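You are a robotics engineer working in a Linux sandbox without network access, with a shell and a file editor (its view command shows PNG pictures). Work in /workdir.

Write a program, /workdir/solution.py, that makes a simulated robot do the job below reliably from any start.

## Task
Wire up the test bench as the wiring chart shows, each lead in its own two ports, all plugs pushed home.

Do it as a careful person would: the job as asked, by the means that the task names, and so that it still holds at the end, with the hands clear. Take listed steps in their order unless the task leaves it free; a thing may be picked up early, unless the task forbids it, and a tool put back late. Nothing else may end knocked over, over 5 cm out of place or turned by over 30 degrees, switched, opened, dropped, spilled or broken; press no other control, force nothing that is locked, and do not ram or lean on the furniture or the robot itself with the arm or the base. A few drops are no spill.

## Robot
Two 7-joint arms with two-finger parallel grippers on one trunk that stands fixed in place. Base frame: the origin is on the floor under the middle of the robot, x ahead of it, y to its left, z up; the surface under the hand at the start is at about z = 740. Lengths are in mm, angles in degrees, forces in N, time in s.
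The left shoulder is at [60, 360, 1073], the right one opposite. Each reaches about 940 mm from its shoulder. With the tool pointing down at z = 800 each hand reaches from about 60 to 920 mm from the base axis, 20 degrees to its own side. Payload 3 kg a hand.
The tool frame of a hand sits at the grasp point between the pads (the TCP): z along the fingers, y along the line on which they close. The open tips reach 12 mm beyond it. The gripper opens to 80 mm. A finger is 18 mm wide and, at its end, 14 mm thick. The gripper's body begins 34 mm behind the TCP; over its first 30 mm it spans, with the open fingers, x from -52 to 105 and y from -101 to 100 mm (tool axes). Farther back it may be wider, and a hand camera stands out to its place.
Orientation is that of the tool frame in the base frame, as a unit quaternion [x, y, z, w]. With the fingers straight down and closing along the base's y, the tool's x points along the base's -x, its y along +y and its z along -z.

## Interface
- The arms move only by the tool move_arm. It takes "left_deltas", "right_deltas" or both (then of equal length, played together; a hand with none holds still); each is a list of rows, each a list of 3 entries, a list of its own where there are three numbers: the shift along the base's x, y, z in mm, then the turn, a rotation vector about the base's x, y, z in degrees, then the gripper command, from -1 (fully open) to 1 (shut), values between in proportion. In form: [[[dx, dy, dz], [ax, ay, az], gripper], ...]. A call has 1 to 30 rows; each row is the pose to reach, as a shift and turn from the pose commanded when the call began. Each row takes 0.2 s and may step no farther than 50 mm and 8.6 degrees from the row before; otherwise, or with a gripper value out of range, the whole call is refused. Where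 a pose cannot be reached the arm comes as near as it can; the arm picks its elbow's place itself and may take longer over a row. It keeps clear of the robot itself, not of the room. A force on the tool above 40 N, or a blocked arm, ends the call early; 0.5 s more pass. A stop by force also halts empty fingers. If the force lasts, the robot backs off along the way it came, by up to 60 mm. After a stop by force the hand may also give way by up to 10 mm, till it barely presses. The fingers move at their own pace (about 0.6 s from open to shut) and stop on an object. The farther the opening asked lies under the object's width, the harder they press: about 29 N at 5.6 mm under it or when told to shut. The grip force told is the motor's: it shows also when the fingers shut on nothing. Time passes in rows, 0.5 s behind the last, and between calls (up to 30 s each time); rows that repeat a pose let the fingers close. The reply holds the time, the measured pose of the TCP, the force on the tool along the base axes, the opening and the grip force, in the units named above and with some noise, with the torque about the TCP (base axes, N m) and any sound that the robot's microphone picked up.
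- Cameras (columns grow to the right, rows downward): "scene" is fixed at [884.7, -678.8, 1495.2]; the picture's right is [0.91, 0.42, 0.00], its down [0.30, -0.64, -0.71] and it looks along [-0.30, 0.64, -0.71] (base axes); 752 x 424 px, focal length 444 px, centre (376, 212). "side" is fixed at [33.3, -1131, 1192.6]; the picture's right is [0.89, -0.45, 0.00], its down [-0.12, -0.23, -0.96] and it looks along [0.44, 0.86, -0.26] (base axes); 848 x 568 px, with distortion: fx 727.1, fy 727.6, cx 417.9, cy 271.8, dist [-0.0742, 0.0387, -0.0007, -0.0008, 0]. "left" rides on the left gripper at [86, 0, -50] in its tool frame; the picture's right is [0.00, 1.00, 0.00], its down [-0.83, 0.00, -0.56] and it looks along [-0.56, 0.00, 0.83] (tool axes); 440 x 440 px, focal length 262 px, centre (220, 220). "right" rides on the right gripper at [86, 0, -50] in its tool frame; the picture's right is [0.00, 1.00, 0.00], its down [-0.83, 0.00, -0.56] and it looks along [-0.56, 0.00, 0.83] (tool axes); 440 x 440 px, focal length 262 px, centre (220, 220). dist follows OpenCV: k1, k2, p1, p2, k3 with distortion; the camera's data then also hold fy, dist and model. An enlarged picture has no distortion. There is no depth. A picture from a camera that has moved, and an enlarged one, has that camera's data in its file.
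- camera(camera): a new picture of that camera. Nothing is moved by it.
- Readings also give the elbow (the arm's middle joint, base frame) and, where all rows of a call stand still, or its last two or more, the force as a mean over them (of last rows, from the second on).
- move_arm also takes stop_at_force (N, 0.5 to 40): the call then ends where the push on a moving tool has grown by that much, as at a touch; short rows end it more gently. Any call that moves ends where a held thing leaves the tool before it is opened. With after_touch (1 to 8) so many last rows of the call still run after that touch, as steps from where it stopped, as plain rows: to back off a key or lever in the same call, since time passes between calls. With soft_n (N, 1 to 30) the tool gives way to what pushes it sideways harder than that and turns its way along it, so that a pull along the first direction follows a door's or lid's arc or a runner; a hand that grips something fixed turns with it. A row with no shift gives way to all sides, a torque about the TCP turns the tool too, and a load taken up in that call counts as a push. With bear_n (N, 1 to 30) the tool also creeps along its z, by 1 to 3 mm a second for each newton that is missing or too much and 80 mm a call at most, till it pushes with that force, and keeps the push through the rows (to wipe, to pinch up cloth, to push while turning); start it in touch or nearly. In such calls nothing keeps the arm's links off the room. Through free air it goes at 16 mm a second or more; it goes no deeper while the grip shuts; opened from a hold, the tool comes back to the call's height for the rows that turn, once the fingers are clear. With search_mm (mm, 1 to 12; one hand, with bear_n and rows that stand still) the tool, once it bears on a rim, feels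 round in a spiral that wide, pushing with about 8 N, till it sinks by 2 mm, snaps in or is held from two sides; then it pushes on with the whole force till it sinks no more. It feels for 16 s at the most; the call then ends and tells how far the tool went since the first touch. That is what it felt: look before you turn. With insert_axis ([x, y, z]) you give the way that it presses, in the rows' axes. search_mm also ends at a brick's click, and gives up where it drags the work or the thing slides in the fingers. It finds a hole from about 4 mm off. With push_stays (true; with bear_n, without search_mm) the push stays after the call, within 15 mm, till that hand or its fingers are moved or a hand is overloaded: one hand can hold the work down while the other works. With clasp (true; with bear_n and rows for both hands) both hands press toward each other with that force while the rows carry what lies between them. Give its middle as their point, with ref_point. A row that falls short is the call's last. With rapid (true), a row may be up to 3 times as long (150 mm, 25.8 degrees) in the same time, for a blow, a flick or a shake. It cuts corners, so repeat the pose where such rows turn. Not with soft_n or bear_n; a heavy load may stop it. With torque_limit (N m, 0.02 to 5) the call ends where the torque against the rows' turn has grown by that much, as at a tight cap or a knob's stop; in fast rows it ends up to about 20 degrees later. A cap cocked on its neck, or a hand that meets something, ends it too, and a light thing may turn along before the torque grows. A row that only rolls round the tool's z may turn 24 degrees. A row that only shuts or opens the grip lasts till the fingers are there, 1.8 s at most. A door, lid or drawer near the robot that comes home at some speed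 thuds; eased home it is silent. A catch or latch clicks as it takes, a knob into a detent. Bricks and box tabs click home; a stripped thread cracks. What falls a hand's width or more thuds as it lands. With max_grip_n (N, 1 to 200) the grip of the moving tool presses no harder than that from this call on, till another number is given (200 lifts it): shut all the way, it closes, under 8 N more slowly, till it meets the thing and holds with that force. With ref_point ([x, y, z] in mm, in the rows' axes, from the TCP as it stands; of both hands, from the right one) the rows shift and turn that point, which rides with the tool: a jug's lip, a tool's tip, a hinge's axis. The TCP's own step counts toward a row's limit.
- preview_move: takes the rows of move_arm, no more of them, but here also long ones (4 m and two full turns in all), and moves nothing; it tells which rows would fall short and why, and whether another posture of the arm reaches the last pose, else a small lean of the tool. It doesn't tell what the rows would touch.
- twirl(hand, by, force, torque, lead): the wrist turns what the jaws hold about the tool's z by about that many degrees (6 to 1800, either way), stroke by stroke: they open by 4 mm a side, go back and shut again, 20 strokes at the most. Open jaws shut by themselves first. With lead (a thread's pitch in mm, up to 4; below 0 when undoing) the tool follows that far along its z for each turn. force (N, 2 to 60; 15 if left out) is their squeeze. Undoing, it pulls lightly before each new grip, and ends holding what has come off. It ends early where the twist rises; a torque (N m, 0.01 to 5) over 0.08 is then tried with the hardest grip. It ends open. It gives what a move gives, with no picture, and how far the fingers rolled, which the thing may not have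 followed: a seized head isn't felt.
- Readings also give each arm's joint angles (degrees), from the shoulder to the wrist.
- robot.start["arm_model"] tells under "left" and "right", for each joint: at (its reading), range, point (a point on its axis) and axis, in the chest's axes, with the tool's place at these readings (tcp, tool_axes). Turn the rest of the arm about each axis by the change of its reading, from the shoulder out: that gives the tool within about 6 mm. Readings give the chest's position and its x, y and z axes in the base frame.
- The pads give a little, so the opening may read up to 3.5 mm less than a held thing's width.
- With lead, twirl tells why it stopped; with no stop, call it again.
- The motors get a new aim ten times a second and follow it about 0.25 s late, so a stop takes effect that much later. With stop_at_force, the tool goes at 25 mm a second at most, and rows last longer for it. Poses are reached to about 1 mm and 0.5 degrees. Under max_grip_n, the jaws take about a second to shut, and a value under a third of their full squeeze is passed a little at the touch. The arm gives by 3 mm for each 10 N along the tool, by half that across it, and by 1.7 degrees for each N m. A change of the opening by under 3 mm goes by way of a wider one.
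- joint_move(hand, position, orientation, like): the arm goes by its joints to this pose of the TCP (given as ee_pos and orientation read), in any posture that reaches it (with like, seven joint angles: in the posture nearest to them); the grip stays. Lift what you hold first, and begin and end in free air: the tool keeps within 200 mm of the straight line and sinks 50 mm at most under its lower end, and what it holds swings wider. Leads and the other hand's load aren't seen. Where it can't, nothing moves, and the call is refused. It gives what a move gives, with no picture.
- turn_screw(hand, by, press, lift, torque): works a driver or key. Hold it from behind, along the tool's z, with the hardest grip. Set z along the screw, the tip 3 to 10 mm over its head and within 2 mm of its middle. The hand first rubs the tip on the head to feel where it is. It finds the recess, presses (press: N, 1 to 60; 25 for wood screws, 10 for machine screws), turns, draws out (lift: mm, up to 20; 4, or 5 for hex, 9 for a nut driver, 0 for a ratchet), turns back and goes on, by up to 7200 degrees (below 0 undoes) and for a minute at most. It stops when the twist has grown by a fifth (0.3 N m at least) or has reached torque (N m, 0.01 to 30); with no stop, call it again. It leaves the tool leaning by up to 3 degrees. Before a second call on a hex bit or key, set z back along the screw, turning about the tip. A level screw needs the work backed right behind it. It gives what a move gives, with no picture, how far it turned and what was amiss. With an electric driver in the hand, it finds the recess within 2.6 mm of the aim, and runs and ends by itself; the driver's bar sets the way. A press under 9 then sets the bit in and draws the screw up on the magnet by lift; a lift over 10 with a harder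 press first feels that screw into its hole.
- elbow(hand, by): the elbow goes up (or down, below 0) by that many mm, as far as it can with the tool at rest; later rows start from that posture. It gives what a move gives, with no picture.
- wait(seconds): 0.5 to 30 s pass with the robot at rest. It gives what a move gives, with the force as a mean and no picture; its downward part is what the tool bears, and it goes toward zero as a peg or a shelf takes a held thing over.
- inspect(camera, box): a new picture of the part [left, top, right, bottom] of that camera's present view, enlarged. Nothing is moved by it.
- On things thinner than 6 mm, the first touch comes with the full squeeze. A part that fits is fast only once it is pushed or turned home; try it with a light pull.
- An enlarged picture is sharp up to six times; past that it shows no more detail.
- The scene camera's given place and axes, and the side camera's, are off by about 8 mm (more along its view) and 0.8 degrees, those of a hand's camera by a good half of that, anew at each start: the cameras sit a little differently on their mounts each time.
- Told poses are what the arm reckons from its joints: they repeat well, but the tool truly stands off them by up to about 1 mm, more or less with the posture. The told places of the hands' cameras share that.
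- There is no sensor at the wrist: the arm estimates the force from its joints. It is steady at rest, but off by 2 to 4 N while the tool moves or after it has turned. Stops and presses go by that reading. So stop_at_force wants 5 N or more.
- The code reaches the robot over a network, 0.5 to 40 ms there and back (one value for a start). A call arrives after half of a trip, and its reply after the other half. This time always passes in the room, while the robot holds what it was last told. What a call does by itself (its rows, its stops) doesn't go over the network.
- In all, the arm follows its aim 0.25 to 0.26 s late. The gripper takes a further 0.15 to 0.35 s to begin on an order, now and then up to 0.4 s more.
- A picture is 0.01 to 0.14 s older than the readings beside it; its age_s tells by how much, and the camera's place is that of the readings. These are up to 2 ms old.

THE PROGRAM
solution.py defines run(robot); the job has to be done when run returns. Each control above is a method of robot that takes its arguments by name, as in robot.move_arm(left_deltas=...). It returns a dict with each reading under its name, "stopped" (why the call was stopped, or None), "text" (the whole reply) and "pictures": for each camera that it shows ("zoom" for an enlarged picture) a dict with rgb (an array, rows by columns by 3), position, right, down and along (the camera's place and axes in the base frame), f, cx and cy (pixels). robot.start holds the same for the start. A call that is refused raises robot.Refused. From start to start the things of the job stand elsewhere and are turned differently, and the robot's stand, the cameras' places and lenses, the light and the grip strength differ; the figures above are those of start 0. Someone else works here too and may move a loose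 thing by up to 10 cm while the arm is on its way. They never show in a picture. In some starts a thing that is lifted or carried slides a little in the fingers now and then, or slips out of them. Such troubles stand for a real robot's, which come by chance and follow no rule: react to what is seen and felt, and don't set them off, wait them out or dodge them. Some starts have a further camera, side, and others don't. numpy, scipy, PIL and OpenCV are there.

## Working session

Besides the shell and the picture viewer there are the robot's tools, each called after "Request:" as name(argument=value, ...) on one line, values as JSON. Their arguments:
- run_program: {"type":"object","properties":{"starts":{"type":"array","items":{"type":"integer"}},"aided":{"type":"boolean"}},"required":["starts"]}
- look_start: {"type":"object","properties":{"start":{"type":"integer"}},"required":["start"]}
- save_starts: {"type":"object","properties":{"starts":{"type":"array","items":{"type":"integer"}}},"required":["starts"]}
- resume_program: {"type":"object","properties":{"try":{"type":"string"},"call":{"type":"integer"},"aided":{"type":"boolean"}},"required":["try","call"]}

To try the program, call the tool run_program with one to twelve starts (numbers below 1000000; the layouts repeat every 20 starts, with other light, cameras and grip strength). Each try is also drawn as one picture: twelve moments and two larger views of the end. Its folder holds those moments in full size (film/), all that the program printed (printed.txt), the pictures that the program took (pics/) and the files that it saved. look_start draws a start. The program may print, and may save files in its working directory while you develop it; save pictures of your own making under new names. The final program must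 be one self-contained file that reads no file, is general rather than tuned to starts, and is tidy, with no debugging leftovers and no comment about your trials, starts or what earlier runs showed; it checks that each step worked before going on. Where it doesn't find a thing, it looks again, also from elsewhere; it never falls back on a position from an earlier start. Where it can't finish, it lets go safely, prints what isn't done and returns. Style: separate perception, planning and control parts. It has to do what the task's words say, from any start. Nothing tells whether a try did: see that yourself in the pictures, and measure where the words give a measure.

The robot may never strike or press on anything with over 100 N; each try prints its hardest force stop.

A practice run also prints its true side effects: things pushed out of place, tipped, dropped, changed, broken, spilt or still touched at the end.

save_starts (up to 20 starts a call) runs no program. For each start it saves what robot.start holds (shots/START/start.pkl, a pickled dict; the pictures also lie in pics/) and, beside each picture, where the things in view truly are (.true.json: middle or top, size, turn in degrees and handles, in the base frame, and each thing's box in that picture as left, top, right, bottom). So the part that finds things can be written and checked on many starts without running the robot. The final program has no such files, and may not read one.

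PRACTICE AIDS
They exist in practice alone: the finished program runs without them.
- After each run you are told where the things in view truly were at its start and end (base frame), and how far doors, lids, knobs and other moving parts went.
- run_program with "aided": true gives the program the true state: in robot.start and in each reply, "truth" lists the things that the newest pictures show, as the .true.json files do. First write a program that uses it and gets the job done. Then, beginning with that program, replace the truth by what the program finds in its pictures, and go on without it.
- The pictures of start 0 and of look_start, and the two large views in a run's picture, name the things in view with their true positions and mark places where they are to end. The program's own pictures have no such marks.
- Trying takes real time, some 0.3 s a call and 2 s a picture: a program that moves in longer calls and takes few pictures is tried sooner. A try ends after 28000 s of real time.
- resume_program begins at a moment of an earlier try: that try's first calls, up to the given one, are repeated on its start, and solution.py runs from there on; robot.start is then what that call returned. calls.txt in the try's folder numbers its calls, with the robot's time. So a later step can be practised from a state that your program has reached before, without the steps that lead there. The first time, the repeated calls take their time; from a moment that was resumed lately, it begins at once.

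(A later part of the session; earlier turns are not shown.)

Request:
run_program(starts=[10,11,12,13,14,15,16,17,18,19], aided=true)

```text
start 10: the program ran to its end; ended at 24 s after 23 calls; force stops 0; side effects: none; picture: runs/010_start10/film.png
truly, at the start (base frame, mm): black lead middle [542.0, 439.0, 743.0]; black plug middle [652.0, 389.0, 745.0], turned -127.0 degrees; black plug middle [621.0, 347.0, 745.0], turned -127.0 degrees; red lead middle [559.0, 320.0, 743.0]; red plug middle [684.0, 307.0, 745.0], turned -122.0 degrees; red plug middle [657.0, 263.0, 745.0], turned -121.0 degrees; blue lead middle [486.0, 108.0, 743.0]; blue plug middle [592.0, 167.0, 745.0], turned -73.0 degrees; blue plug middle [607.0, 117.0, 745.0], turned -73.0 degrees; yellow lead middle [515.0, -28.0, 743.0]; yellow plug middle [614.0, 43.0, 745.0], turned -67.0 degrees; yellow plug middle [634.0, -5.0, 745.0], turned -67.0 degrees; white lead middle [492.0, -162.0, 742.0]; white plug middle [581.0, -84.0, 744.0], turned -62.0 degrees; white plug middle [606.0, -130.0, 743.0], turned -62.0 degrees; green lead middle [456.0, -236.0, 745.0]
truly, at the end (base frame, mm): black lead middle [542.0, 439.0, 743.0]; black plug middle [652.0, 389.0, 745.0], turned -127.0 degrees; black plug middle [621.0, 347.0, 745.0], turned -127.0 degrees; red lead middle [559.0, 320.0, 743.0]; red plug middle [684.0, 307.0, 745.0], turned -122.0 degrees; red plug middle [657.0, 263.0, 745.0], turned -121.0 degrees; blue lead middle [486.0, 108.0, 743.0]; blue plug middle [592.0, 167.0, 745.0], turned -73.0 degrees; blue plug middle [607.0, 117.0, 745.0], turned -73.0 degrees; yellow lead middle [515.0, -28.0, 743.0]; yellow plug middle [614.0, 43.0, 745.0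], turned -67.0 degrees; yellow plug middle [634.0, -5.0, 745.0], turned -67.0 degrees; white lead middle [492.0, -162.0, 742.0]; white plug middle [581.0, -84.0, 744.0], turned -62.0 degrees; white plug middle [606.0, -130.0, 743.0], turned -62.0 degrees; green lead middle [456.0, -236.0, 745.0]

start 11: the program ran to its end; ended at 24 s after 23 calls; force stops 0; side effects: none; picture: runs/010_start11/film.png
truly, at the start (base frame, mm): black lead middle [531.0, 250.0, 744.0]; black plug middle [638.0, 305.0, 745.0], turned -78.0 degrees; black plug middle [652.0, 256.0, 745.0], turned -78.0 degrees; red lead middle [546.0, 223.0, 743.0]; red plug middle [669.0, 201.0, 745.0], turned -112.0 degrees; red plug middle [642.0, 155.0, 745.0], turned -106.0 degrees; blue lead middle [572.0, 34.0, 743.0]; blue plug middle [687.0, 69.0, 745.0], turned -87.0 degrees; blue plug middle [692.0, 17.0, 745.0], turned -86.0 degrees; yellow lead middle [488.0, 21.0, 744.0]; yellow plug middle [601.0, -18.0, 746.0], turned -120.0 degrees; yellow plug middle [577.0, -63.0, 745.0], turned -122.0 degrees; white lead middle [570.0, -122.0, 744.0]; white plug middle [688.0, -95.0, 744.0], turned -99.0 degrees; white plug middle [681.0, -147.0, 743.0], turned -99.0 degrees; green lead middle [571.0, -193.0, 742.0]
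truly, at the end (base frame, mm): black lead middle [531.0, 250.0, 744.0]; black plug middle [638.0, 305.0, 745.0], turned -78.0 degrees; black plug middle [652.0, 256.0, 745.0], turned -78.0 degrees; red lead middle [546.0, 223.0, 743.0]; red plug middle [669.0, 201.0, 745.0], turned -112.0 degrees; red plug middle [642.0, 155.0, 745.0], turned -106.0 degrees; blue lead middle [572.0, 34.0, 743.0]; blue plug middle [687.0, 69.0, 745.0], turned -87.0 degrees; blue plug middle [692.0, 17.0, 745.0], turned -86.0 degrees; yellow lead middle [488.0, 21.0, 744.0]; yellow plug middle [601.0, -18.0, 746.0], turned -120.0 degrees; yellow plug middle [577.0, -63.0, 745.0], turned -122.0 degrees; white lead middle [570.0, -122.0, 744.0]; white plug middle [688.0, -95.0, 744.0], turned -99.0 degrees; white plug middle [681.0, -147.0, 743.0], turned -99.0 degrees; green lead middle [571.0, -193.0, 742.0]

start 12: the program ran to its end; ended at 23 s after 23 calls; force stops 0; side effects: none; picture: runs/010_start12/film.png
truly, at the start (base frame, mm): black lead middle [398.0, 400.0, 743.0]; black plug middle [511.0, 445.0, 745.0], turned -81.0 degrees; black plug middle [519.0, 394.0, 745.0], turned -81.0 degrees; red lead middle [473.0, 316.0, 743.0]; red plug middle [592.0, 340.0, 745.0], turned -91.0 degrees; red plug middle [591.0, 288.0, 745.0], turned -91.0 degrees; blue lead middle [393.0, 152.0, 743.0]; blue plug middle [510.0, 184.0, 745.0], turned -87.0 degrees; blue plug middle [513.0, 133.0, 745.0], turned -87.0 degrees; yellow lead middle [460.0, 98.0, 743.0]; yellow plug middle [580.0, 134.0, 745.0], turned -112.0 degrees; yellow plug middle [561.0, 86.0, 745.0], turned -112.0 degrees; white lead middle [394.0, -137.0, 742.0]; white plug middle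 [490.0, -68.0, 744.0], turned -67.0 degrees; white plug middle [510.0, -115.0, 743.0], turned -68.0 degrees; green lead middle [387.0, -185.0, 744.0]
truly, at the end (base frame, mm): black lead middle [398.0, 400.0, 743.0]; black plug middle [511.0, 445.0, 745.0], turned -81.0 degrees; black plug middle [519.0, 394.0, 745.0], turned -81.0 degrees; red lead middle [473.0, 316.0, 743.0]; red plug middle [592.0, 340.0, 745.0], turned -91.0 degrees; red plug middle [591.0, 288.0, 745.0], turned -91.0 degrees; blue lead middle [393.0, 152.0, 743.0]; blue plug middle [510.0, 184.0, 745.0], turned -87.0 degrees; blue plug middle [513.0, 133.0, 745.0], turned -87.0 degrees; yellow lead middle [460.0, 98.0, 743.0]; yellow plug middle [580.0, 134.0, 745.0], turned -112.0 degrees; yellow plug middle [561.0, 86.0, 745.0], turned -112.0 degrees; white lead middle [394.0, -137.0, 742.0]; white plug middle [490.0, -68.0, 744.0], turned -67.0 degrees; white plug middle [510.0, -115.0, 743.0], turned -68.0 degrees; green lead middle [387.0, -185.0, 744.0]

start 13: the program ran to its end; ended at 22 s after 23 calls; force stops 0; side effects: none; picture: runs/010_start13/film.png
truly, at the start (base frame, mm): black lead middle [354.0, 289.0, 743.0]; black plug middle [470.0, 326.0, 745.0], turned -81.0 degrees; black plug middle [473.0, 283.0, 745.0], turned -82.0 degrees; red lead middle [444.0, 313.0, 743.0]; red plug middle [565.0, 301.0, 745.0], turned -109.0 degrees; red plug middle [548.0, 251.0, 745.0], turned -108.0 degrees; blue lead middle [400.0, 158.0, 744.0]; blue plug middle [509.0, 211.0, 745.0], turned -77.0 degrees; blue plug middle [521.0, 160.0, 745.0], turned -76.0 degrees; yellow lead middle [455.0, 106.0, 743.0]; yellow plug middle [576.0, 110.0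, 745.0], turned -100.0 degrees; yellow plug middle [567.0, 59.0, 745.0], turned -100.0 degrees; white lead middle [450.0, -235.0, 742.0]; white plug middle [529.0, -148.0, 744.0], turned -55.0 degrees; white plug middle [559.0, -190.0, 743.0], turned -55.0 degrees; green lead middle [372.0, -330.0, 743.0]
truly, at the end (base frame, mm): black lead middle [354.0, 289.0, 743.0]; black plug middle [470.0, 326.0, 745.0], turned -81.0 degrees; black plug middle [473.0, 283.0, 745.0], turned -82.0 degrees; red lead middle [444.0, 313.0, 743.0]; red plug middle [565.0, 301.0, 745.0], turned -109.0 degrees; red plug middle [548.0, 251.0, 745.0], turned -108.0 degrees; blue lead middle [400.0, 158.0, 744.0]; blue plug middle [509.0, 211.0, 745.0], turned -77.0 degrees; blue plug middle [521.0, 160.0, 745.0], turned -76.0 degrees; yellow lead middle [455.0, 106.0, 743.0]; yellow plug middle [576.0, 110.0, 745.0], turned -100.0 degrees; yellow plug middle [567.0, 59.0, 745.0], turned -100.0 degrees; white lead middle [450.0, -235.0, 742.0]; white plug middle [529.0, -148.0, 744.0], turned -55.0 degrees; white plug middle [559.0, -190.0, 743.0], turned -55.0 degrees; green lead middle [372.0, -330.0, 743.0]

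start 14: the program ran to its end; ended at 25 s after 23 calls; force stops 0; side effects: none; picture: runs/010_start14/film.png
truly, at the start (base frame, mm): black lead middle [377.0, 207.0, 744.0]; black plug middle [461.0, 297.0, 745.0], turned -57.0 degrees; black plug middle [488.0, 252.0, 745.0], turned -52.0 degrees; red lead middle [480.0, 194.0, 743.0]; red plug middle [567.0, 278.0, 745.0], turned -59.0 degrees; red plug middle [595.0, 234.0, 745.0], turned -59.0 degrees; blue lead middle [383.0, 42.0, 744.0]; blue plug middle [490.0, 100.0, 745.0], turned -73.0 degrees; blue plug middle [504.0, 51.0, 745.0], turned -74.0 degrees; yellow lead middle [443.0, 16.0, 743.0]; yellow plug middle [563.0, 6.0, 745.0], turned -107.0 degrees; yellow plug middle [548.0, -44.0, 745.0], turned -107.0 degrees; white lead middle [463.0, -107.0, 742.0]; white plug middle [573.0, -150.0, 744.0], turned -124.0 degrees; white plug middle [544.0, -193.0, 743.0], turned -124.0 degrees; green lead middle [382.0, -306.0, 742.0]
truly, at the end (base frame, mm): black lead middle [377.0, 207.0, 744.0]; black plug middle [461.0, 297.0, 745.0], turned -57.0 degrees; black plug middle [488.0, 252.0, 745.0], turned -52.0 degrees; red lead middle [480.0, 194.0, 743.0]; red plug middle [567.0, 278.0, 745.0], turned -59.0 degrees; red plug middle [595.0, 234.0, 745.0], turned -59.0 degrees; blue lead middle [383.0, 42.0, 744.0]; blue plug middle [490.0, 100.0, 745.0], turned -73.0 degrees; blue plug middle [504.0, 51.0, 745.0], turned -74.0 degrees; yellow lead middle [443.0, 16.0, 743.0]; yellow plug middle [563.0, 6.0, 745.0], turned -107.0 degrees; yellow plug middle [548.0, -44.0, 745.0], turned -107.0 degrees; white lead middle [463.0, -107.0, 742.0]; white plug middle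 [573.0, -150.0, 744.0], turned -124.0 degrees; white plug middle [544.0, -193.0, 743.0], turned -124.0 degrees; green lead middle [382.0, -306.0, 742.0]

start 15: the program ran to its end; ended at 26 s after 23 calls; force stops 0; side effects: none; picture: runs/010_start15/film.png
truly, at the start (base frame, mm): black lead middle [491.0, 264.0, 743.0]; black plug middle [609.0, 294.0, 745.0], turned -88.0 degrees; black plug middle [610.0, 242.0, 745.0], turned -88.0 degrees; red lead middle [549.0, 130.0, 744.0]; red plug middle [654.0, 198.0, 745.0], turned -68.0 degrees; red plug middle [665.0, 147.0, 745.0], turned -68.0 degrees; blue lead middle [544.0, 41.0, 744.0]; blue plug middle [642.0, 98.0, 745.0], turned -72.0 degrees; blue plug middle [672.0, 53.0, 745.0], turned -74.0 degrees; yellow lead middle [554.0, 16.0, 746.0]; yellow plug middle [670.0, -38.0, 745.0], turned -126.0 degrees; yellow plug middle [628.0, -71.0, 745.0], turned -118.0 degrees; white lead middle [516.0, -97.0, 742.0]; white plug middle [626.0, -140.0, 744.0], turned -124.0 degrees; white plug middle [597.0, -183.0, 743.0], turned -124.0 degrees; green lead middle [571.0, -338.0, 742.0]
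truly, at the end (base frame, mm): black lead middle [491.0, 264.0, 743.0]; black plug middle [609.0, 294.0, 745.0], turned -88.0 degrees; black plug middle [610.0, 242.0, 745.0], turned -88.0 degrees; red lead middle [549.0, 130.0, 744.0]; red plug middle [654.0, 198.0, 745.0], turned -68.0 degrees; red plug middle [665.0, 147.0, 745.0], turned -68.0 degrees; blue lead middle [544.0, 41.0, 744.0]; blue plug middle [642.0, 98.0, 745.0], turned -72.0 degrees; blue plug middle [672.0, 53.0, 745.0], turned -74.0 degrees; yellow lead middle [554.0, 16.0, 746.0]; yellow plug middle [670.0, -38.0, 745.0], turned -126.0 degrees; yellow plug middle [628.0, -71.0, 745.0], turned -118.0 degrees; white lead middle [516.0, -97.0, 742.0]; white plug middle [626.0, -140.0, 744.0], turned -124.0 degrees; white plug middle [597.0, -183.0, 743.0], turned -124.0 degrees; green lead middle [571.0, -338.0, 742.0]

start 16: the program ran to its end; ended at 24 s after 23 calls; force stops 0; side effects: none; picture: runs/010_start16/film.png
truly, at the start (base frame, mm): black lead middle [500.0, 257.0, 743.0]; black plug middle [623.0, 257.0, 745.0], turned -103.0 degrees; black plug middle [609.0, 207.0, 745.0], turned -102.0 degrees; red lead middle [499.0, 186.0, 743.0]; red plug middle [611.0, 140.0, 745.0], turned -124.0 degrees; red plug middle [582.0, 96.0, 745.0], turned -124.0 degrees; blue lead middle [489.0, -3.0, 744.0]; blue plug middle [610.0, 23.0, 745.0], turned -90.0 degrees; blue plug middle [605.0, -31.0, 745.0], turned -88.0 degrees; yellow lead middle [543.0, -81.0, 743.0]; yellow plug middle [664.0, -85.0, 745.0], turned -104.0 degrees; yellow plug middle [652.0, -135.0, 745.0], turned -104.0 degrees; white lead middle [446.0, -273.0, 743.0]; white plug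 middle [549.0, -215.0, 744.0], turned -79.0 degrees; white plug middle [565.0, -268.0, 743.0], turned -72.0 degrees; green lead middle [442.0, -288.0, 743.0]
truly, at the end (base frame, mm): black lead middle [500.0, 257.0, 743.0]; black plug middle [623.0, 257.0, 745.0], turned -103.0 degrees; black plug middle [609.0, 207.0, 745.0], turned -102.0 degrees; red lead middle [499.0, 186.0, 743.0]; red plug middle [611.0, 140.0, 745.0], turned -124.0 degrees; red plug middle [582.0, 96.0, 745.0], turned -124.0 degrees; blue lead middle [489.0, -3.0, 744.0]; blue plug middle [610.0, 23.0, 745.0], turned -90.0 degrees; blue plug middle [605.0, -31.0, 745.0], turned -88.0 degrees; yellow lead middle [543.0, -81.0, 743.0]; yellow plug middle [664.0, -85.0, 745.0], turned -104.0 degrees; yellow plug middle [652.0, -135.0, 745.0], turned -104.0 degrees; white lead middle [446.0, -273.0, 743.0]; white plug middle [549.0, -215.0, 744.0], turned -79.0 degrees; white plug middle [565.0, -268.0, 743.0], turned -72.0 degrees; green lead middle [442.0, -288.0, 743.0]

start 17: the program ran to its end; ended at 23 s after 23 calls; force stops 0; side effects: none; picture: runs/010_start17/film.png
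truly, at the start (base frame, mm): black lead middle [459.0, 294.0, 743.0]; black plug middle [556.0, 361.0, 745.0], turned -70.0 degrees; black plug middle [582.0, 314.0, 745.0], turned -69.0 degrees; red lead middle [448.0, 253.0, 744.0]; red plug middle [569.0, 260.0, 745.0], turned -95.0 degrees; red plug middle [561.0, 210.0, 745.0], turned -98.0 degrees; blue lead middle [459.0, 60.0, 744.0]; blue plug middle [547.0, 144.0, 745.0], turned -59.0 degrees; blue plug middle [573.0, 99.0, 745.0], turned -58.0 degrees; yellow lead middle [527.0, 59.0, 747.0]; yellow plug middle [642.0, 99.0, 745.0], turned -84.0 degrees; yellow plug middle [647.0, 47.0, 745.0], turned -84.0 degrees; white lead middle [491.0, 5.0, 742.0]; white plug middle [610.0, 1.0, 744.0], turned -105.0 degrees; white plug middle [596.0, -49.0, 743.0], turned -103.0 degrees; green lead middle [479.0, -251.0, 743.0]
truly, at the end (base frame, mm): black lead middle [459.0, 294.0, 743.0]; black plug middle [556.0, 361.0, 745.0], turned -70.0 degrees; black plug middle [582.0, 314.0, 745.0], turned -69.0 degrees; red lead middle [448.0, 253.0, 744.0]; red plug middle [569.0, 260.0, 745.0], turned -95.0 degrees; red plug middle [561.0, 210.0, 745.0], turned -98.0 degrees; blue lead middle [459.0, 60.0, 744.0]; blue plug middle [547.0, 144.0, 745.0], turned -59.0 degrees; blue plug middle [573.0, 99.0, 745.0], turned -58.0 degrees; yellow lead middle [527.0, 59.0, 747.0]; yellow plug middle [642.0, 99.0, 745.0], turned -84.0 degrees; yellow plug middle [647.0, 47.0, 745.0], turned -84.0 degrees; white lead middle [491.0, 5.0, 742.0]; white plug middle [610.0, 1.0, 744.0], turned -105.0 degrees; white plug middle [596.0, -49.0, 743.0], turned -103.0 degrees; green lead middle [479.0, -251.0, 743.0]

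start 18: the program ran to its end; ended at 25 s after 23 calls; force stops 0; side effects: none; picture: runs/010_start18/film.png
truly, at the start (base frame, mm): black lead middle [392.0, 249.0, 743.0]; black plug middle [484.0, 328.0, 745.0], turned -62.0 degrees; black plug middle [508.0, 282.0, 745.0], turned -62.0 degrees; red lead middle [449.0, 90.0, 743.0]; red plug middle [541.0, 167.0, 745.0], turned -64.0 degrees; red plug middle [568.0, 123.0, 745.0], turned -61.0 degrees; blue lead middle [425.0, 95.0, 745.0]; blue plug middle [540.0, 68.0, 745.0], turned -107.0 degrees; blue plug middle [522.0, 23.0, 745.0], turned -116.0 degrees; yellow lead middle [449.0, -89.0, 743.0]; yellow plug middle [564.0, -50.0, 745.0], turned -84.0 degrees; yellow plug middle [570.0, -102.0, 745.0], turned -84.0 degrees; white lead middle [338.0, -168.0, 742.0]; white plug middle [454.0, -146.0, 744.0], turned -92.0 degrees; white plug middle [453.0, -198.0, 743.0], turned -92.0 degrees; green lead middle [446.0, -184.0, 746.0]
truly, at the end (base frame, mm): black lead middle [392.0, 249.0, 743.0]; black plug middle [484.0, 328.0, 745.0], turned -62.0 degrees; black plug middle [508.0, 282.0, 745.0], turned -62.0 degrees; red lead middle [449.0, 90.0, 743.0]; red plug middle [541.0, 167.0, 745.0], turned -64.0 degrees; red plug middle [568.0, 123.0, 745.0], turned -61.0 degrees; blue lead middle [425.0, 95.0, 745.0]; blue plug middle [540.0, 68.0, 745.0], turned -107.0 degrees; blue plug middle [522.0, 23.0, 745.0], turned -116.0 degrees; yellow lead middle [449.0, -89.0, 743.0]; yellow plug middle [564.0, -50.0, 745.0], turned -84.0 degrees; yellow plug middle [570.0, -102.0, 745.0], turned -84.0 degrees; white lead middle [338.0, -168.0, 742.0]; white plug middle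 [454.0, -146.0, 744.0], turned -92.0 degrees; white plug middle [453.0, -198.0, 743.0], turned -92.0 degrees; green lead middle [446.0, -184.0, 746.0]

start 19: the program ran to its end; ended at 23 s after 23 calls; force stops 0; side effects: none; picture: runs/010_start19/film.png
truly, at the start (base frame, mm): black lead middle [467.0, 340.0, 743.0]; black plug middle [548.0, 431.0, 745.0], turned -54.0 degrees; black plug middle [578.0, 389.0, 745.0], turned -54.0 degrees; red lead middle [416.0, 285.0, 744.0]; red plug middle [536.0, 301.0, 745.0], turned -95.0 degrees; red plug middle [532.0, 249.0, 745.0], turned -95.0 degrees; blue lead middle [475.0, 122.0, 743.0]; blue plug middle [594.0, 146.0, 745.0], turned -91.0 degrees; blue plug middle [593.0, 94.0, 745.0], turned -91.0 degrees; yellow lead middle [358.0, 6.0, 743.0]; yellow plug middle [467.0, 58.0, 745.0], turned -77.0 degrees; yellow plug middle [479.0, 8.0, 745.0], turned -77.0 degrees; white lead middle [479.0, -64.0, 742.0]; white plug middle [596.0, -79.0, 744.0], turned -110.0 degrees; white plug middle [579.0, -128.0, 743.0], turned -110.0 degrees; green lead middle [326.0, -200.0, 741.0]
truly, at the end (base frame, mm): black lead middle [467.0, 340.0, 743.0]; black plug middle [548.0, 431.0, 745.0], turned -54.0 degrees; black plug middle [578.0, 389.0, 745.0], turned -54.0 degrees; red lead middle [416.0, 285.0, 744.0]; red plug middle [536.0, 301.0, 745.0], turned -95.0 degrees; red plug middle [532.0, 249.0, 745.0], turned -95.0 degrees; blue lead middle [475.0, 122.0, 743.0]; blue plug middle [594.0, 146.0, 745.0], turned -91.0 degrees; blue plug middle [593.0, 94.0, 745.0], turned -91.0 degrees; yellow lead middle [358.0, 6.0, 743.0]; yellow plug middle [467.0, 58.0, 745.0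], turned -77.0 degrees; yellow plug middle [479.0, 8.0, 745.0], turned -77.0 degrees; white lead middle [479.0, -64.0, 742.0]; white plug middle [596.0, -79.0, 744.0], turned -110.0 degrees; white plug middle [579.0, -128.0, 743.0], turned -110.0 degrees; green lead middle [326.0, -200.0, 741.0]
```

```bash
cd /workdir; ls runs
```

```text
002_start0
003_start0
004_start0
005_start0
006_start0
007_start0
008_start0
009_start0
009_start1
009_start2
009_start3
009_start4
009_start5
009_start6
009_start7
009_start8
009_start9
010_start10
010_start11
010_start12
010_start13
010_start14
010_start15
010_start16
010_start17
010_start18
010_start19
```

```bash
cd /workdir; ls; cat helpers.py; cat ba0.py; cat showlog.py; cat mont.py; cat solution.py
```

```text
ba0.py
cal0.pkl
g1.py
g2.py
g3.py
g4.py
g5.py
g6.py
helpers.py
kin.py
mont.py
pics
runs
shots
showlog.py
solution.py
start0
v
import numpy as np, pickle, cv2
from scipy.spatial.transform import Rotation as Rot
def Rdown(yaw=0,pitch=0,flip=False):
    R=np.array([[-1,0,0],[0,1,0],[0,0,-1.]])
    if flip: R=R@Rot.from_euler('z',180,degrees=True).as_matrix()
    return Rot.from_euler('z',yaw,degrees=True).as_matrix()@Rot.from_euler('y',-pitch,degrees=True).as_matrix()@R
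LOG=[]
class Arm:
    def __init__(s,robot,side):
        s.r=robot;s.side=side;s.upd(robot.start);s.g=-1 if s.w>70 else 1
    def upd(s,o):
        s.o=o;s.p=np.array(o[s.side+'_ee_pos'],float);s.R=Rot.from_quat(o[s.side+'_orientation']).as_matrix();s.w=o[s.side+'_width'];s.F=np.array(o[s.side+'_wrist_force'])
        return o
    def say(s,tag):
        ex=[l for l in s.o['text'].split('\n') if not l.startswith(('left_','right_','chest','time_s','left joints','right joints'))]
        print(tag,'t',s.o['time_s'],s.p,'F',s.F,'T',s.o[s.side+'_ft_torque'],'w',s.w,s.o[s.side+'_finger_force'],ex)
    def rows(s,rows,**kw):
        return s.upd(s.r.move_arm(**{s.side+'_deltas':[[list(map(float,a)),list(map(float,b)),float(g)] for a,b,g in rows]},**kw))
    def go(s,p=None,R=None,w=None,step=40,astep=8,hold=0,**kw):
        p=s.p if p is None else np.array(p,float);R=s.R if R is None else R
        if w is not None:s.g=1-w/40
        while True:
            rv=Rot.from_matrix(R@s.R.T).as_rotvec(degrees=True);d=p-s.p
            n=max(1,int(np.ceil(max(np.linalg.norm(d)/step,np.linalg.norm(rv)/astep))))
            m=min(30-hold,n)
            rows=[[d*(i+1)/n,rv*(i+1)/n,s.g] for i in range(m)]
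            o=s.rows(rows+[rows[-1]]*hold,**kw)
            if o['stopped'] and not kw or 'short' in o['text']: s.say('STOP')
            if o['stopped'] or m==n: return o
    def grip(s,w,**kw):
        s.g=1-w/40;return s.rows([[[0,0,0],[0,0,0],s.g]],**kw)
    def snap(s,box=None,cam=None):
        cam=cam or s.side
        o=s.r.camera(camera=cam) if box is None else s.r.inspect(camera=cam,box=box)
        LOG.append(dict(side=cam,pic=list(o['pictures'].values())[0],st={k:v for k,v in s.o.items() if k not in('pictures','truth')},truth=o.get('truth')))
        pickle.dump(LOG,open('log.pkl','wb'))
        return o
def dirv(yaw): return np.array([np.cos(np.radians(yaw)),np.sin(np.radians(yaw)),0])
import pickle,numpy as np,cv2,itertools
from scipy.spatial.transform import Rotation as Rot
from scipy.optimize import least_squares
def cam(c,cal=np.zeros(6)):
    R=np.array([c['right'],c['down'],c['along']]).T
    U,_,V=np.linalg.svd(R);R=U@V
    return c['position']+R@cal[:3],R@Rot.from_rotvec(cal[3:6],degrees=True).as_matrix()
def rays(c,uv,cal=np.zeros(6)):
    p,R=cam(c,cal);uv=np.atleast_2d(uv)
    d=np.c_[(uv[:,0]+.5-c['cx'])/c['f'],(uv[:,1]+.5-c['cy'])/c['f'],np.ones(len(uv))]@R.T
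    return p,d/np.linalg.norm(d,axis=1)[:,None]
def proj(c,P,cal=np.zeros(6)):
    p,R=cam(c,cal);q=(np.asarray(P)-p)@R
    return np.stack([c['cx']-.5+c['f']*q[...,0]/q[...,2],c['cy']-.5+c['f']*q[...,1]/q[...,2]],-1)
def rect(c,o,ex,ey,w,h,s,cal=np.zeros(6)):
    X,Y=np.meshgrid(np.arange(w)*s,np.arange(h)*s)
    uv=proj(c,np.asarray(o)+X[...,None]*np.asarray(ex)+Y[...,None]*np.asarray(ey),cal).astype(np.float32)
    return cv2.remap(c['rgb'],uv[...,0],uv[...,1],cv2.INTER_CUBIC)
def calib(pics):
    sift=cv2.SIFT_create(contrastThreshold=0.015,enable_precise_upscale=True)
    F=[]
    for c in pics:
        g=cv2.cvtColor(c['rgb'],cv2.COLOR_RGB2GRAY)
        k,d=sift.detectAndCompute(g,None);F.append((np.array([x.pt for x in k]),d))
    M=[]
    for i,j in itertools.combinations(range(len(pics)),2):
        m=cv2.BFMatcher().knnMatch(F[i][1],F[j][1],k=2)
        m=[a for a,b in m if a.distance<0.8*b.distance]
        if not m: continue
        a=F[i][0][[x.queryIdx for x in m]];b=F[j][0][[x.trainIdx for x in m]]
        ok=np.linalg.norm(a-b,axis=1)>4
        M.append((i,j,a[ok],b[ok]))
    def res(cal,M):
        out=[]
        for i,j,a,b in M:
            if len(a)==0: out.append(np.zeros(0));continue
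            p,d=rays(pics[i],a,cal);q,e=rays(pics[j],b,cal)
            n=np.cross(d,e);n/=np.linalg.norm(n,axis=1)[:,None]
            out.append(n@(p-q))
        return out
    cal=np.zeros(6)
    for th in (8,3,1.5):
        r=res(cal,M);M2=[(i,j,a[abs(x)<th],b[abs(x)<th]) for (i,j,a,b),x in zip(M,r)]
        s=least_squares(lambda c:np.r_[np.concatenate(res(c,M2)),c[:3]/20,c[3:]/2],cal,loss='cauchy',f_scale=th/5);cal=s.x
        print(th,len(s.fun),np.median(abs(s.fun)),cal.round(2))
    print('sd',(np.sqrt(np.diag(np.linalg.inv(s.jac.T@s.jac)))*.3).round(2))
    return cal
if __name__=='__main__':
    log=pickle.load(open('runs/004_start0/log.pkl','rb'))
    cl=calib([l['pic'] for l in log[2:14]]);cr=calib([l['pic'] for l in log[19:27]])
    pickle.dump((cl,cr),open('cal0.pkl','wb'))
    for l in log[2:14]:
        R=Rot.from_quat(l['q']).as_matrix();p,Rc=cam(l['pic'])
        print((R.T@(p-l['p'])).round(2),(R.T@Rc)[:,2].round(4))
import sys,pickle,cv2
from mont import mont
log=pickle.load(open(sys.argv[1]+'/log.pkl','rb'))
cols=int(sys.argv[2]) if len(sys.argv)>2 else 4;sc=float(sys.argv[3]) if len(sys.argv)>3 else 1
ks=[int(x) for x in sys.argv[4:]] or range(len(log))
cv2.imwrite('v/b.png',mont([cv2.resize(log[k]['pic']['rgb'],(440,440*log[k]['pic']['rgb'].shape[0]//log[k]['pic']['rgb'].shape[1]),interpolation=cv2.INTER_AREA)[::(1 if log[k]['side'] in('scene','side') else -1),::(1 if log[k]['side'] in('scene','side') else -1),::-1] for k in ks],cols,sc,list(ks)))
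import sys,cv2,numpy as np
def mont(ims,cols,scale=1.0,labels=None):
    ims=[cv2.resize(i,None,fx=scale,fy=scale,interpolation=cv2.INTER_AREA if scale<1 else cv2.INTER_CUBIC) for i in ims]
    h=max(i.shape[0] for i in ims);w=max(i.shape[1] for i in ims)
    rows=(len(ims)+cols-1)//cols
    out=np.zeros((rows*h,cols*w,3),np.uint8)
    for k,i in enumerate(ims):
        r,c=divmod(k,cols); out[r*h:r*h+i.shape[0],c*w:c*w+i.shape[1]]=i
        if labels: cv2.putText(out,str(labels[k]),(c*w+4,r*h+16),0,0.55,(0,255,255),2)
    return out
if __name__=='__main__':
    out,cols,scale=sys.argv[1],int(sys.argv[2]),float(sys.argv[3])
    fs=sys.argv[4:]
    cv2.imwrite(out,mont([cv2.imread(f) for f in fs],cols,scale,[f.split('/')[-1][:-4] if 'shots' not in f else f.split('/')[1] for f in fs]))
import numpy as np, pickle, cv2
from scipy.spatial.transform import Rotation as Rot
def Rdown(yaw=0,pitch=0,flip=False):
    R=np.array([[-1,0,0],[0,1,0],[0,0,-1.]])
    if flip: R=R@Rot.from_euler('z',180,degrees=True).as_matrix()
    return Rot.from_euler('z',yaw,degrees=True).as_matrix()@Rot.from_euler('y',-pitch,degrees=True).as_matrix()@R
LOG=[]
class Arm:
    def __init__(s,robot,side):
        s.r=robot;s.side=side;s.upd(robot.start);s.g=-1 if s.w>70 else 1
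    def upd(s,o):
        s.o=o;s.p=np.array(o[s.side+'_ee_pos'],float);s.R=Rot.from_quat(o[s.side+'_orientation']).as_matrix();s.w=o[s.side+'_width'];s.F=np.array(o[s.side+'_wrist_force'])
        return o
    def say(s,tag):
        ex=[l for l in s.o['text'].split('\n') if not l.startswith(('left_','right_','chest','time_s','left joints','right joints'))]
        print(tag,'t',s.o['time_s'],s.p,'F',s.F,'T',s.o[s.side+'_ft_torque'],'w',s.w,s.o[s.side+'_finger_force'],ex)
    def rows(s,rows,**kw):
        return s.upd(s.r.move_arm(**{s.side+'_deltas':[[list(map(float,a)),list(map(float,b)),float(g)] for a,b,g in rows]},**kw))
    def go(s,p=None,R=None,w=None,step=40,astep=8,hold=0,**kw):
        p=s.p if p is None else np.array(p,float);R=s.R if R is None else R
        if w is not None:s.g=1-w/40
        while True:
            rv=Rot.from_matrix(R@s.R.T).as_rotvec(degrees=True);d=p-s.p
            n=max(1,int(np.ceil(max(np.linalg.norm(d)/step,np.linalg.norm(rv)/astep))))
            m=min(30-hold,n)
            rows=[[d*(i+1)/n,rv*(i+1)/n,s.g] for i in range(m)]
            o=s.rows(rows+[rows[-1]]*hold,**kw)
            if o['stopped'] and not kw or 'short' in o['text']: s.say('STOP')
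            if o['stopped'] or m==n: return o
    def grip(s,w,**kw):
        s.g=1-w/40;return s.rows([[[0,0,0],[0,0,0],s.g]],**kw)
    def snap(s,box=None,cam=None):
        cam=cam or s.side
        o=s.r.camera(camera=cam) if box is None else s.r.inspect(camera=cam,box=box)
        LOG.append(dict(side=cam,pic=list(o['pictures'].values())[0],st={k:v for k,v in s.o.items() if k not in('pictures','truth')},truth=o.get('truth')))
        pickle.dump(LOG,open('log.pkl','wb'))
        return o
def dirv(yaw): return np.array([np.cos(np.radians(yaw)),np.sin(np.radians(yaw)),0])
def run(robot):
    L=Arm(robot,'left');Rr=Arm(robot,'right')
    Rr.go([480,-400,1010]);
    L.go([486,270,1000],Rdown(0,8));L.snap()
    L.go([486,50,1000],Rdown(0,8));L.snap()
    L.go([560,20,1130],Rdown(0,27));L.snap();L.snap([90,90,350,350])
    L.go([430,250,1000],Rdown(0,0))
    L.go([430,250,840],Rdown(0,-15),w=40,hold=4);L.snap([110,220,330,440])
    L.go(w=16,hold=4);L.snap([140,260,300,420])
    L.go([450,400,1000],Rdown(),w=80)
    Rr.go([486,-380,1000],Rdown(0,8));Rr.snap()
    Rr.go([486,-160,1000],Rdown(0,8));Rr.snap()
    Rr.go([430,-250,840],Rdown(0,-15),w=40,hold=4);Rr.snap([110,220,330,440])
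    Rr.go(w=16,hold=4);Rr.snap([140,260,300,420])
    Rr.go([450,-400,1000],Rdown(),w=80)
```

```bash
cd /workdir; cat kin.py; ls runs; ls runs/009_start0 runs/009_start0/pics; cat shots/0/pics/*scene*.true.json | head -c 6000
```

```text
import numpy as np,pickle
from scipy.spatial.transform import Rotation as Rot
from helpers import Rdown
class Kin:
    def __init__(s,m,chest):
        s.at=np.array(m['at']);s.rng=np.array(m['range']);s.pt=np.array(m['point'])+chest;s.ax=np.array(m['axis']);s.ax/=np.linalg.norm(s.ax,axis=1)[:,None]
        s.tcp=np.array(m['tcp'])+chest;s.R0=np.array(m['tool_axes']).T
    def fk(s,q):
        R=np.eye(3);t=np.zeros(3);P=[];A=[]
        Rs=Rot.from_rotvec(s.ax*np.radians(q-s.at)[:,None]).as_matrix()
        for i in range(7):
            P.append(R@s.pt[i]+t);A.append(R@s.ax[i])
            t=t+R@(s.pt[i]-Rs[i]@s.pt[i]);R=R@Rs[i]
        return R@s.tcp+t,R@s.R0,np.array(P),np.array(A)
    def ik(s,p,R,q,margin=3,it=60):
        q=np.array(q,float)
        for _ in range(it):
            x,Rx,P,A=s.fk(q);e=np.r_[(p-x)/300,Rot.from_matrix(R@Rx.T).as_rotvec()]
            if np.abs(e).max()<1e-3: return q
            J=np.vstack([np.cross(A,x-P).T/300,A.T]);free=np.ones(7)
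            for _ in range(2):
                Jf=J*free;dq=np.degrees(Jf.T@np.linalg.solve(Jf@Jf.T+1e-3*np.eye(6),e))
                free*=~(((q<=s.rng[:,0]+margin)&(dq<0))|((q>=s.rng[:,1]-margin)&(dq>0)))
            q=np.clip(q+dq*min(1,20/max(np.abs(dq).max(),1e-9)),s.rng[:,0]+margin,s.rng[:,1]-margin)
        return None
if __name__=='__main__':
    st=pickle.load(open('shots/0/start.pkl','rb'))
    K=Kin(st['arm_model']['left'],np.array(st['chest position']))
    print(K.fk(np.array([97.0, 74.8, -61.5, 104.0, 82.7, 14.1, -2.2]))[:3])
    rg=np.random.default_rng(0)
    for nm,p,R in (('sup near',[590,300,781],Rdown(0,35,True)),('sup pick near',[470,300,756],Rdown(0,35,True)),('met pick',[590,50,757],Rdown(0,45,True)),('met pick near',[470,50,757],Rdown(0,45,True)),('met near',[612,-40,790],Rdown(0,45)),('met far',[765,-100,790],Rdown(0,45))):
        S=[K.ik(np.array(p),R,rg.uniform(*K.rng.T)*[.6,.6,.6,1,1,1,1]) for _ in range(150)];S=[q for q in S if q is not None and q[1]>-20]
        print(nm,len(S))
        S.sort(key=lambda q:q[4])
        for q in S[::max(1,len(S)//9)]: print('   ',q.round(),K.fk(q)[2][3].round(),K.fk(q)[2][4].round())
002_start0
003_start0
004_start0
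005_start0
006_start0
007_start0
008_start0
009_start0
009_start1
009_start2
009_start3
009_start4
009_start5
009_start6
009_start7
009_start8
009_start9
010_start10
010_start11
010_start12
010_start13
010_start14
010_start15
010_start16
010_start17
010_start18
010_start19
runs/009_start0:
calls.txt
film
film.png
log.pkl
pics
printed.txt
solution.py

runs/009_start0/pics:
000_left.json
000_left.png
000_right.json
000_right.png
000_scene.json
000_scene.png
000_side.json
000_side.png
003_left.json
003_left.png
006_left.json
006_left.png
008_left.json
008_left.png
009_zoom.json
009_zoom.png
013_zoom.json
013_zoom.png
015_zoom.json
015_zoom.png
019_right.json
019_right.png
021_right.json
021_right.png
023_zoom.json
023_zoom.png
026_zoom.json
026_zoom.png
{"time_s": 0.0, "things": [{"name": "black lead", "centre": [535.0, 288.0, 743.0], "corners": [[634.0, 292.0, 745.0], [618.0, 342.0, 745.0], [464.0, 295.0, 742.0], [479.0, 239.0, 742.0]], "top_z": 746.0, "box": [377, 146, 439, 166]}, {"name": "black plug", "centre": [640.0, 349.0, 745.0], "size": [11.0, 11.0, 49.0], "yaw": -72.0, "tilt": 90, "foot_top_z": [740.0, 751.0], "box": [439, 151, 456, 156]}, {"name": "black plug", "centre": [656.0, 299.0, 745.0], "size": [11.0, 11.0, 49.0], "yaw": -72.0, "tilt": 90, "foot_top_z": [740.0, 751.0], "box": [438, 162, 456, 167]}, {"name": "red lead", "centre": [540.0, 157.0, 743.0], "corners": [[638.0, 177.0, 745.0], [477.0, 194.0, 742.0], [469.0, 135.0, 742.0], [635.0, 125.0, 745.0]], "top_z": 746.0, "box": [360, 169, 425, 200]}, {"name": "red plug", "centre": [660.0, 175.0, 745.0], "size": [11.0, 11.0, 49.0], "yaw": -93.0, "tilt": 90, "foot_top_z": [740.0, 751.0], "box": [425, 188, 443, 195]}, {"name": "red plug", "centre": [657.0, 124.0, 745.0], "size": [11.0, 11.0, 49.0], "yaw": -93.0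, "tilt": 90, "foot_top_z": [740.0, 751.0], "box": [417, 199, 436, 207]}, {"name": "blue lead", "centre": [492.0, 3.0, 743.0], "corners": [[596.0, 6.0, 745.0], [573.0, 47.0, 745.0], [417.0, 15.0, 742.0], [432.0, -38.0, 742.0]], "top_z": 746.0, "box": [333, 202, 385, 227]}, {"name": "blue plug", "centre": [594.0, 55.0, 745.0], "size": [11.0, 11.0, 49.0], "yaw": -69.0, "tilt": 90, "foot_top_z": [740.0, 751.0], "box": [383, 211, 403, 216]}, {"name": "blue plug", "centre": [618.0, 10.0, 745.0], "size": [11.0, 11.0, 49.0], "yaw": -81.0, "tilt": 90, "foot_top_z": [740.0, 751.0], "box": [385, 225, 405, 231]}, {"name": "yellow lead", "centre": [513.0, -115.0, 744.0], "corners": [[609.0, -111.0, 745.0], [602.0, -69.0, 745.0], [437.0, -106.0, 742.0], [451.0, -156.0, 746.0]], "top_z": 748.0, "box": [295, 237, 374, 263]}, {"name": "yellow plug", "centre": [622.0, -60.0, 745.0], "size": [11.0, 11.0, 49.0], "yaw": -65.0, "tilt": 90, "foot_top_z": [740.0, 751.0], "box": [374, 246, 395, 251]}, {"name": "yellow plug", "centre": [632.0, -107.0, 745.0], "size": [11.0, 11.0, 49.0], "yaw": -81.0, "tilt": 90, "foot_top_z": [739.0, 752.0], "box": [369, 261, 391, 268]}, {"name": "white lead", "centre": [540.0, -204.0, 743.0], "corners": [[648.0, -228.0, 743.0], [626.0, -170.0, 744.0], [465.0, -181.0, 744.0], [480.0, -239.0, 742.0]], "top_z": 745.0, "box": [286, 262, 364, 312]}, {"name": "white plug", "centre": [645.0, -172.0, 744.0], "size": [16.0, 8.0, 43.0], "yaw": -95.0, "tilt": 90, "foot_top_z": [740.0, 748.0], "box": [364, 284, 384, 296]}, {"name": "white plug", "centre": [665.0, -228.0, 743.0], "size": [12.0, 7.0, 36.0], "yaw": -87.0, "tilt": 90, "foot_top_z": [740.0, 747.0], "box": [362, 309, 380, 319]}, {"name": "green lead", "centre": [496.0, -209.0, 742.0], "corners": [[588.0, -246.0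, 745.0], [455.0, -142.0, 742.0], [425.0, -194.0, 742.0], [559.0, -290.0, 743.0]], "top_z": 745.0, "box": [279, 251, 332, 318]}]}
```

View /workdir/start0/pics/000_scene.png

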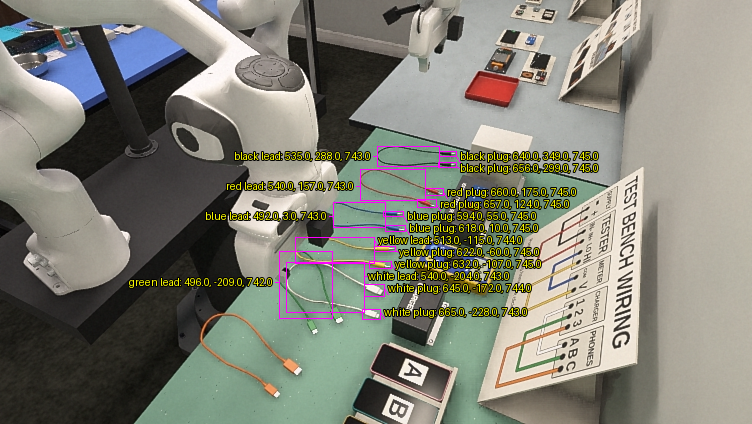

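```bash
cd /workdir; python3 showlog.py runs/009_start3 4 1; cp v/b.png v/a.png; python3 showlog.py runs/010_start14 4 1
```

```text
(no output)
```

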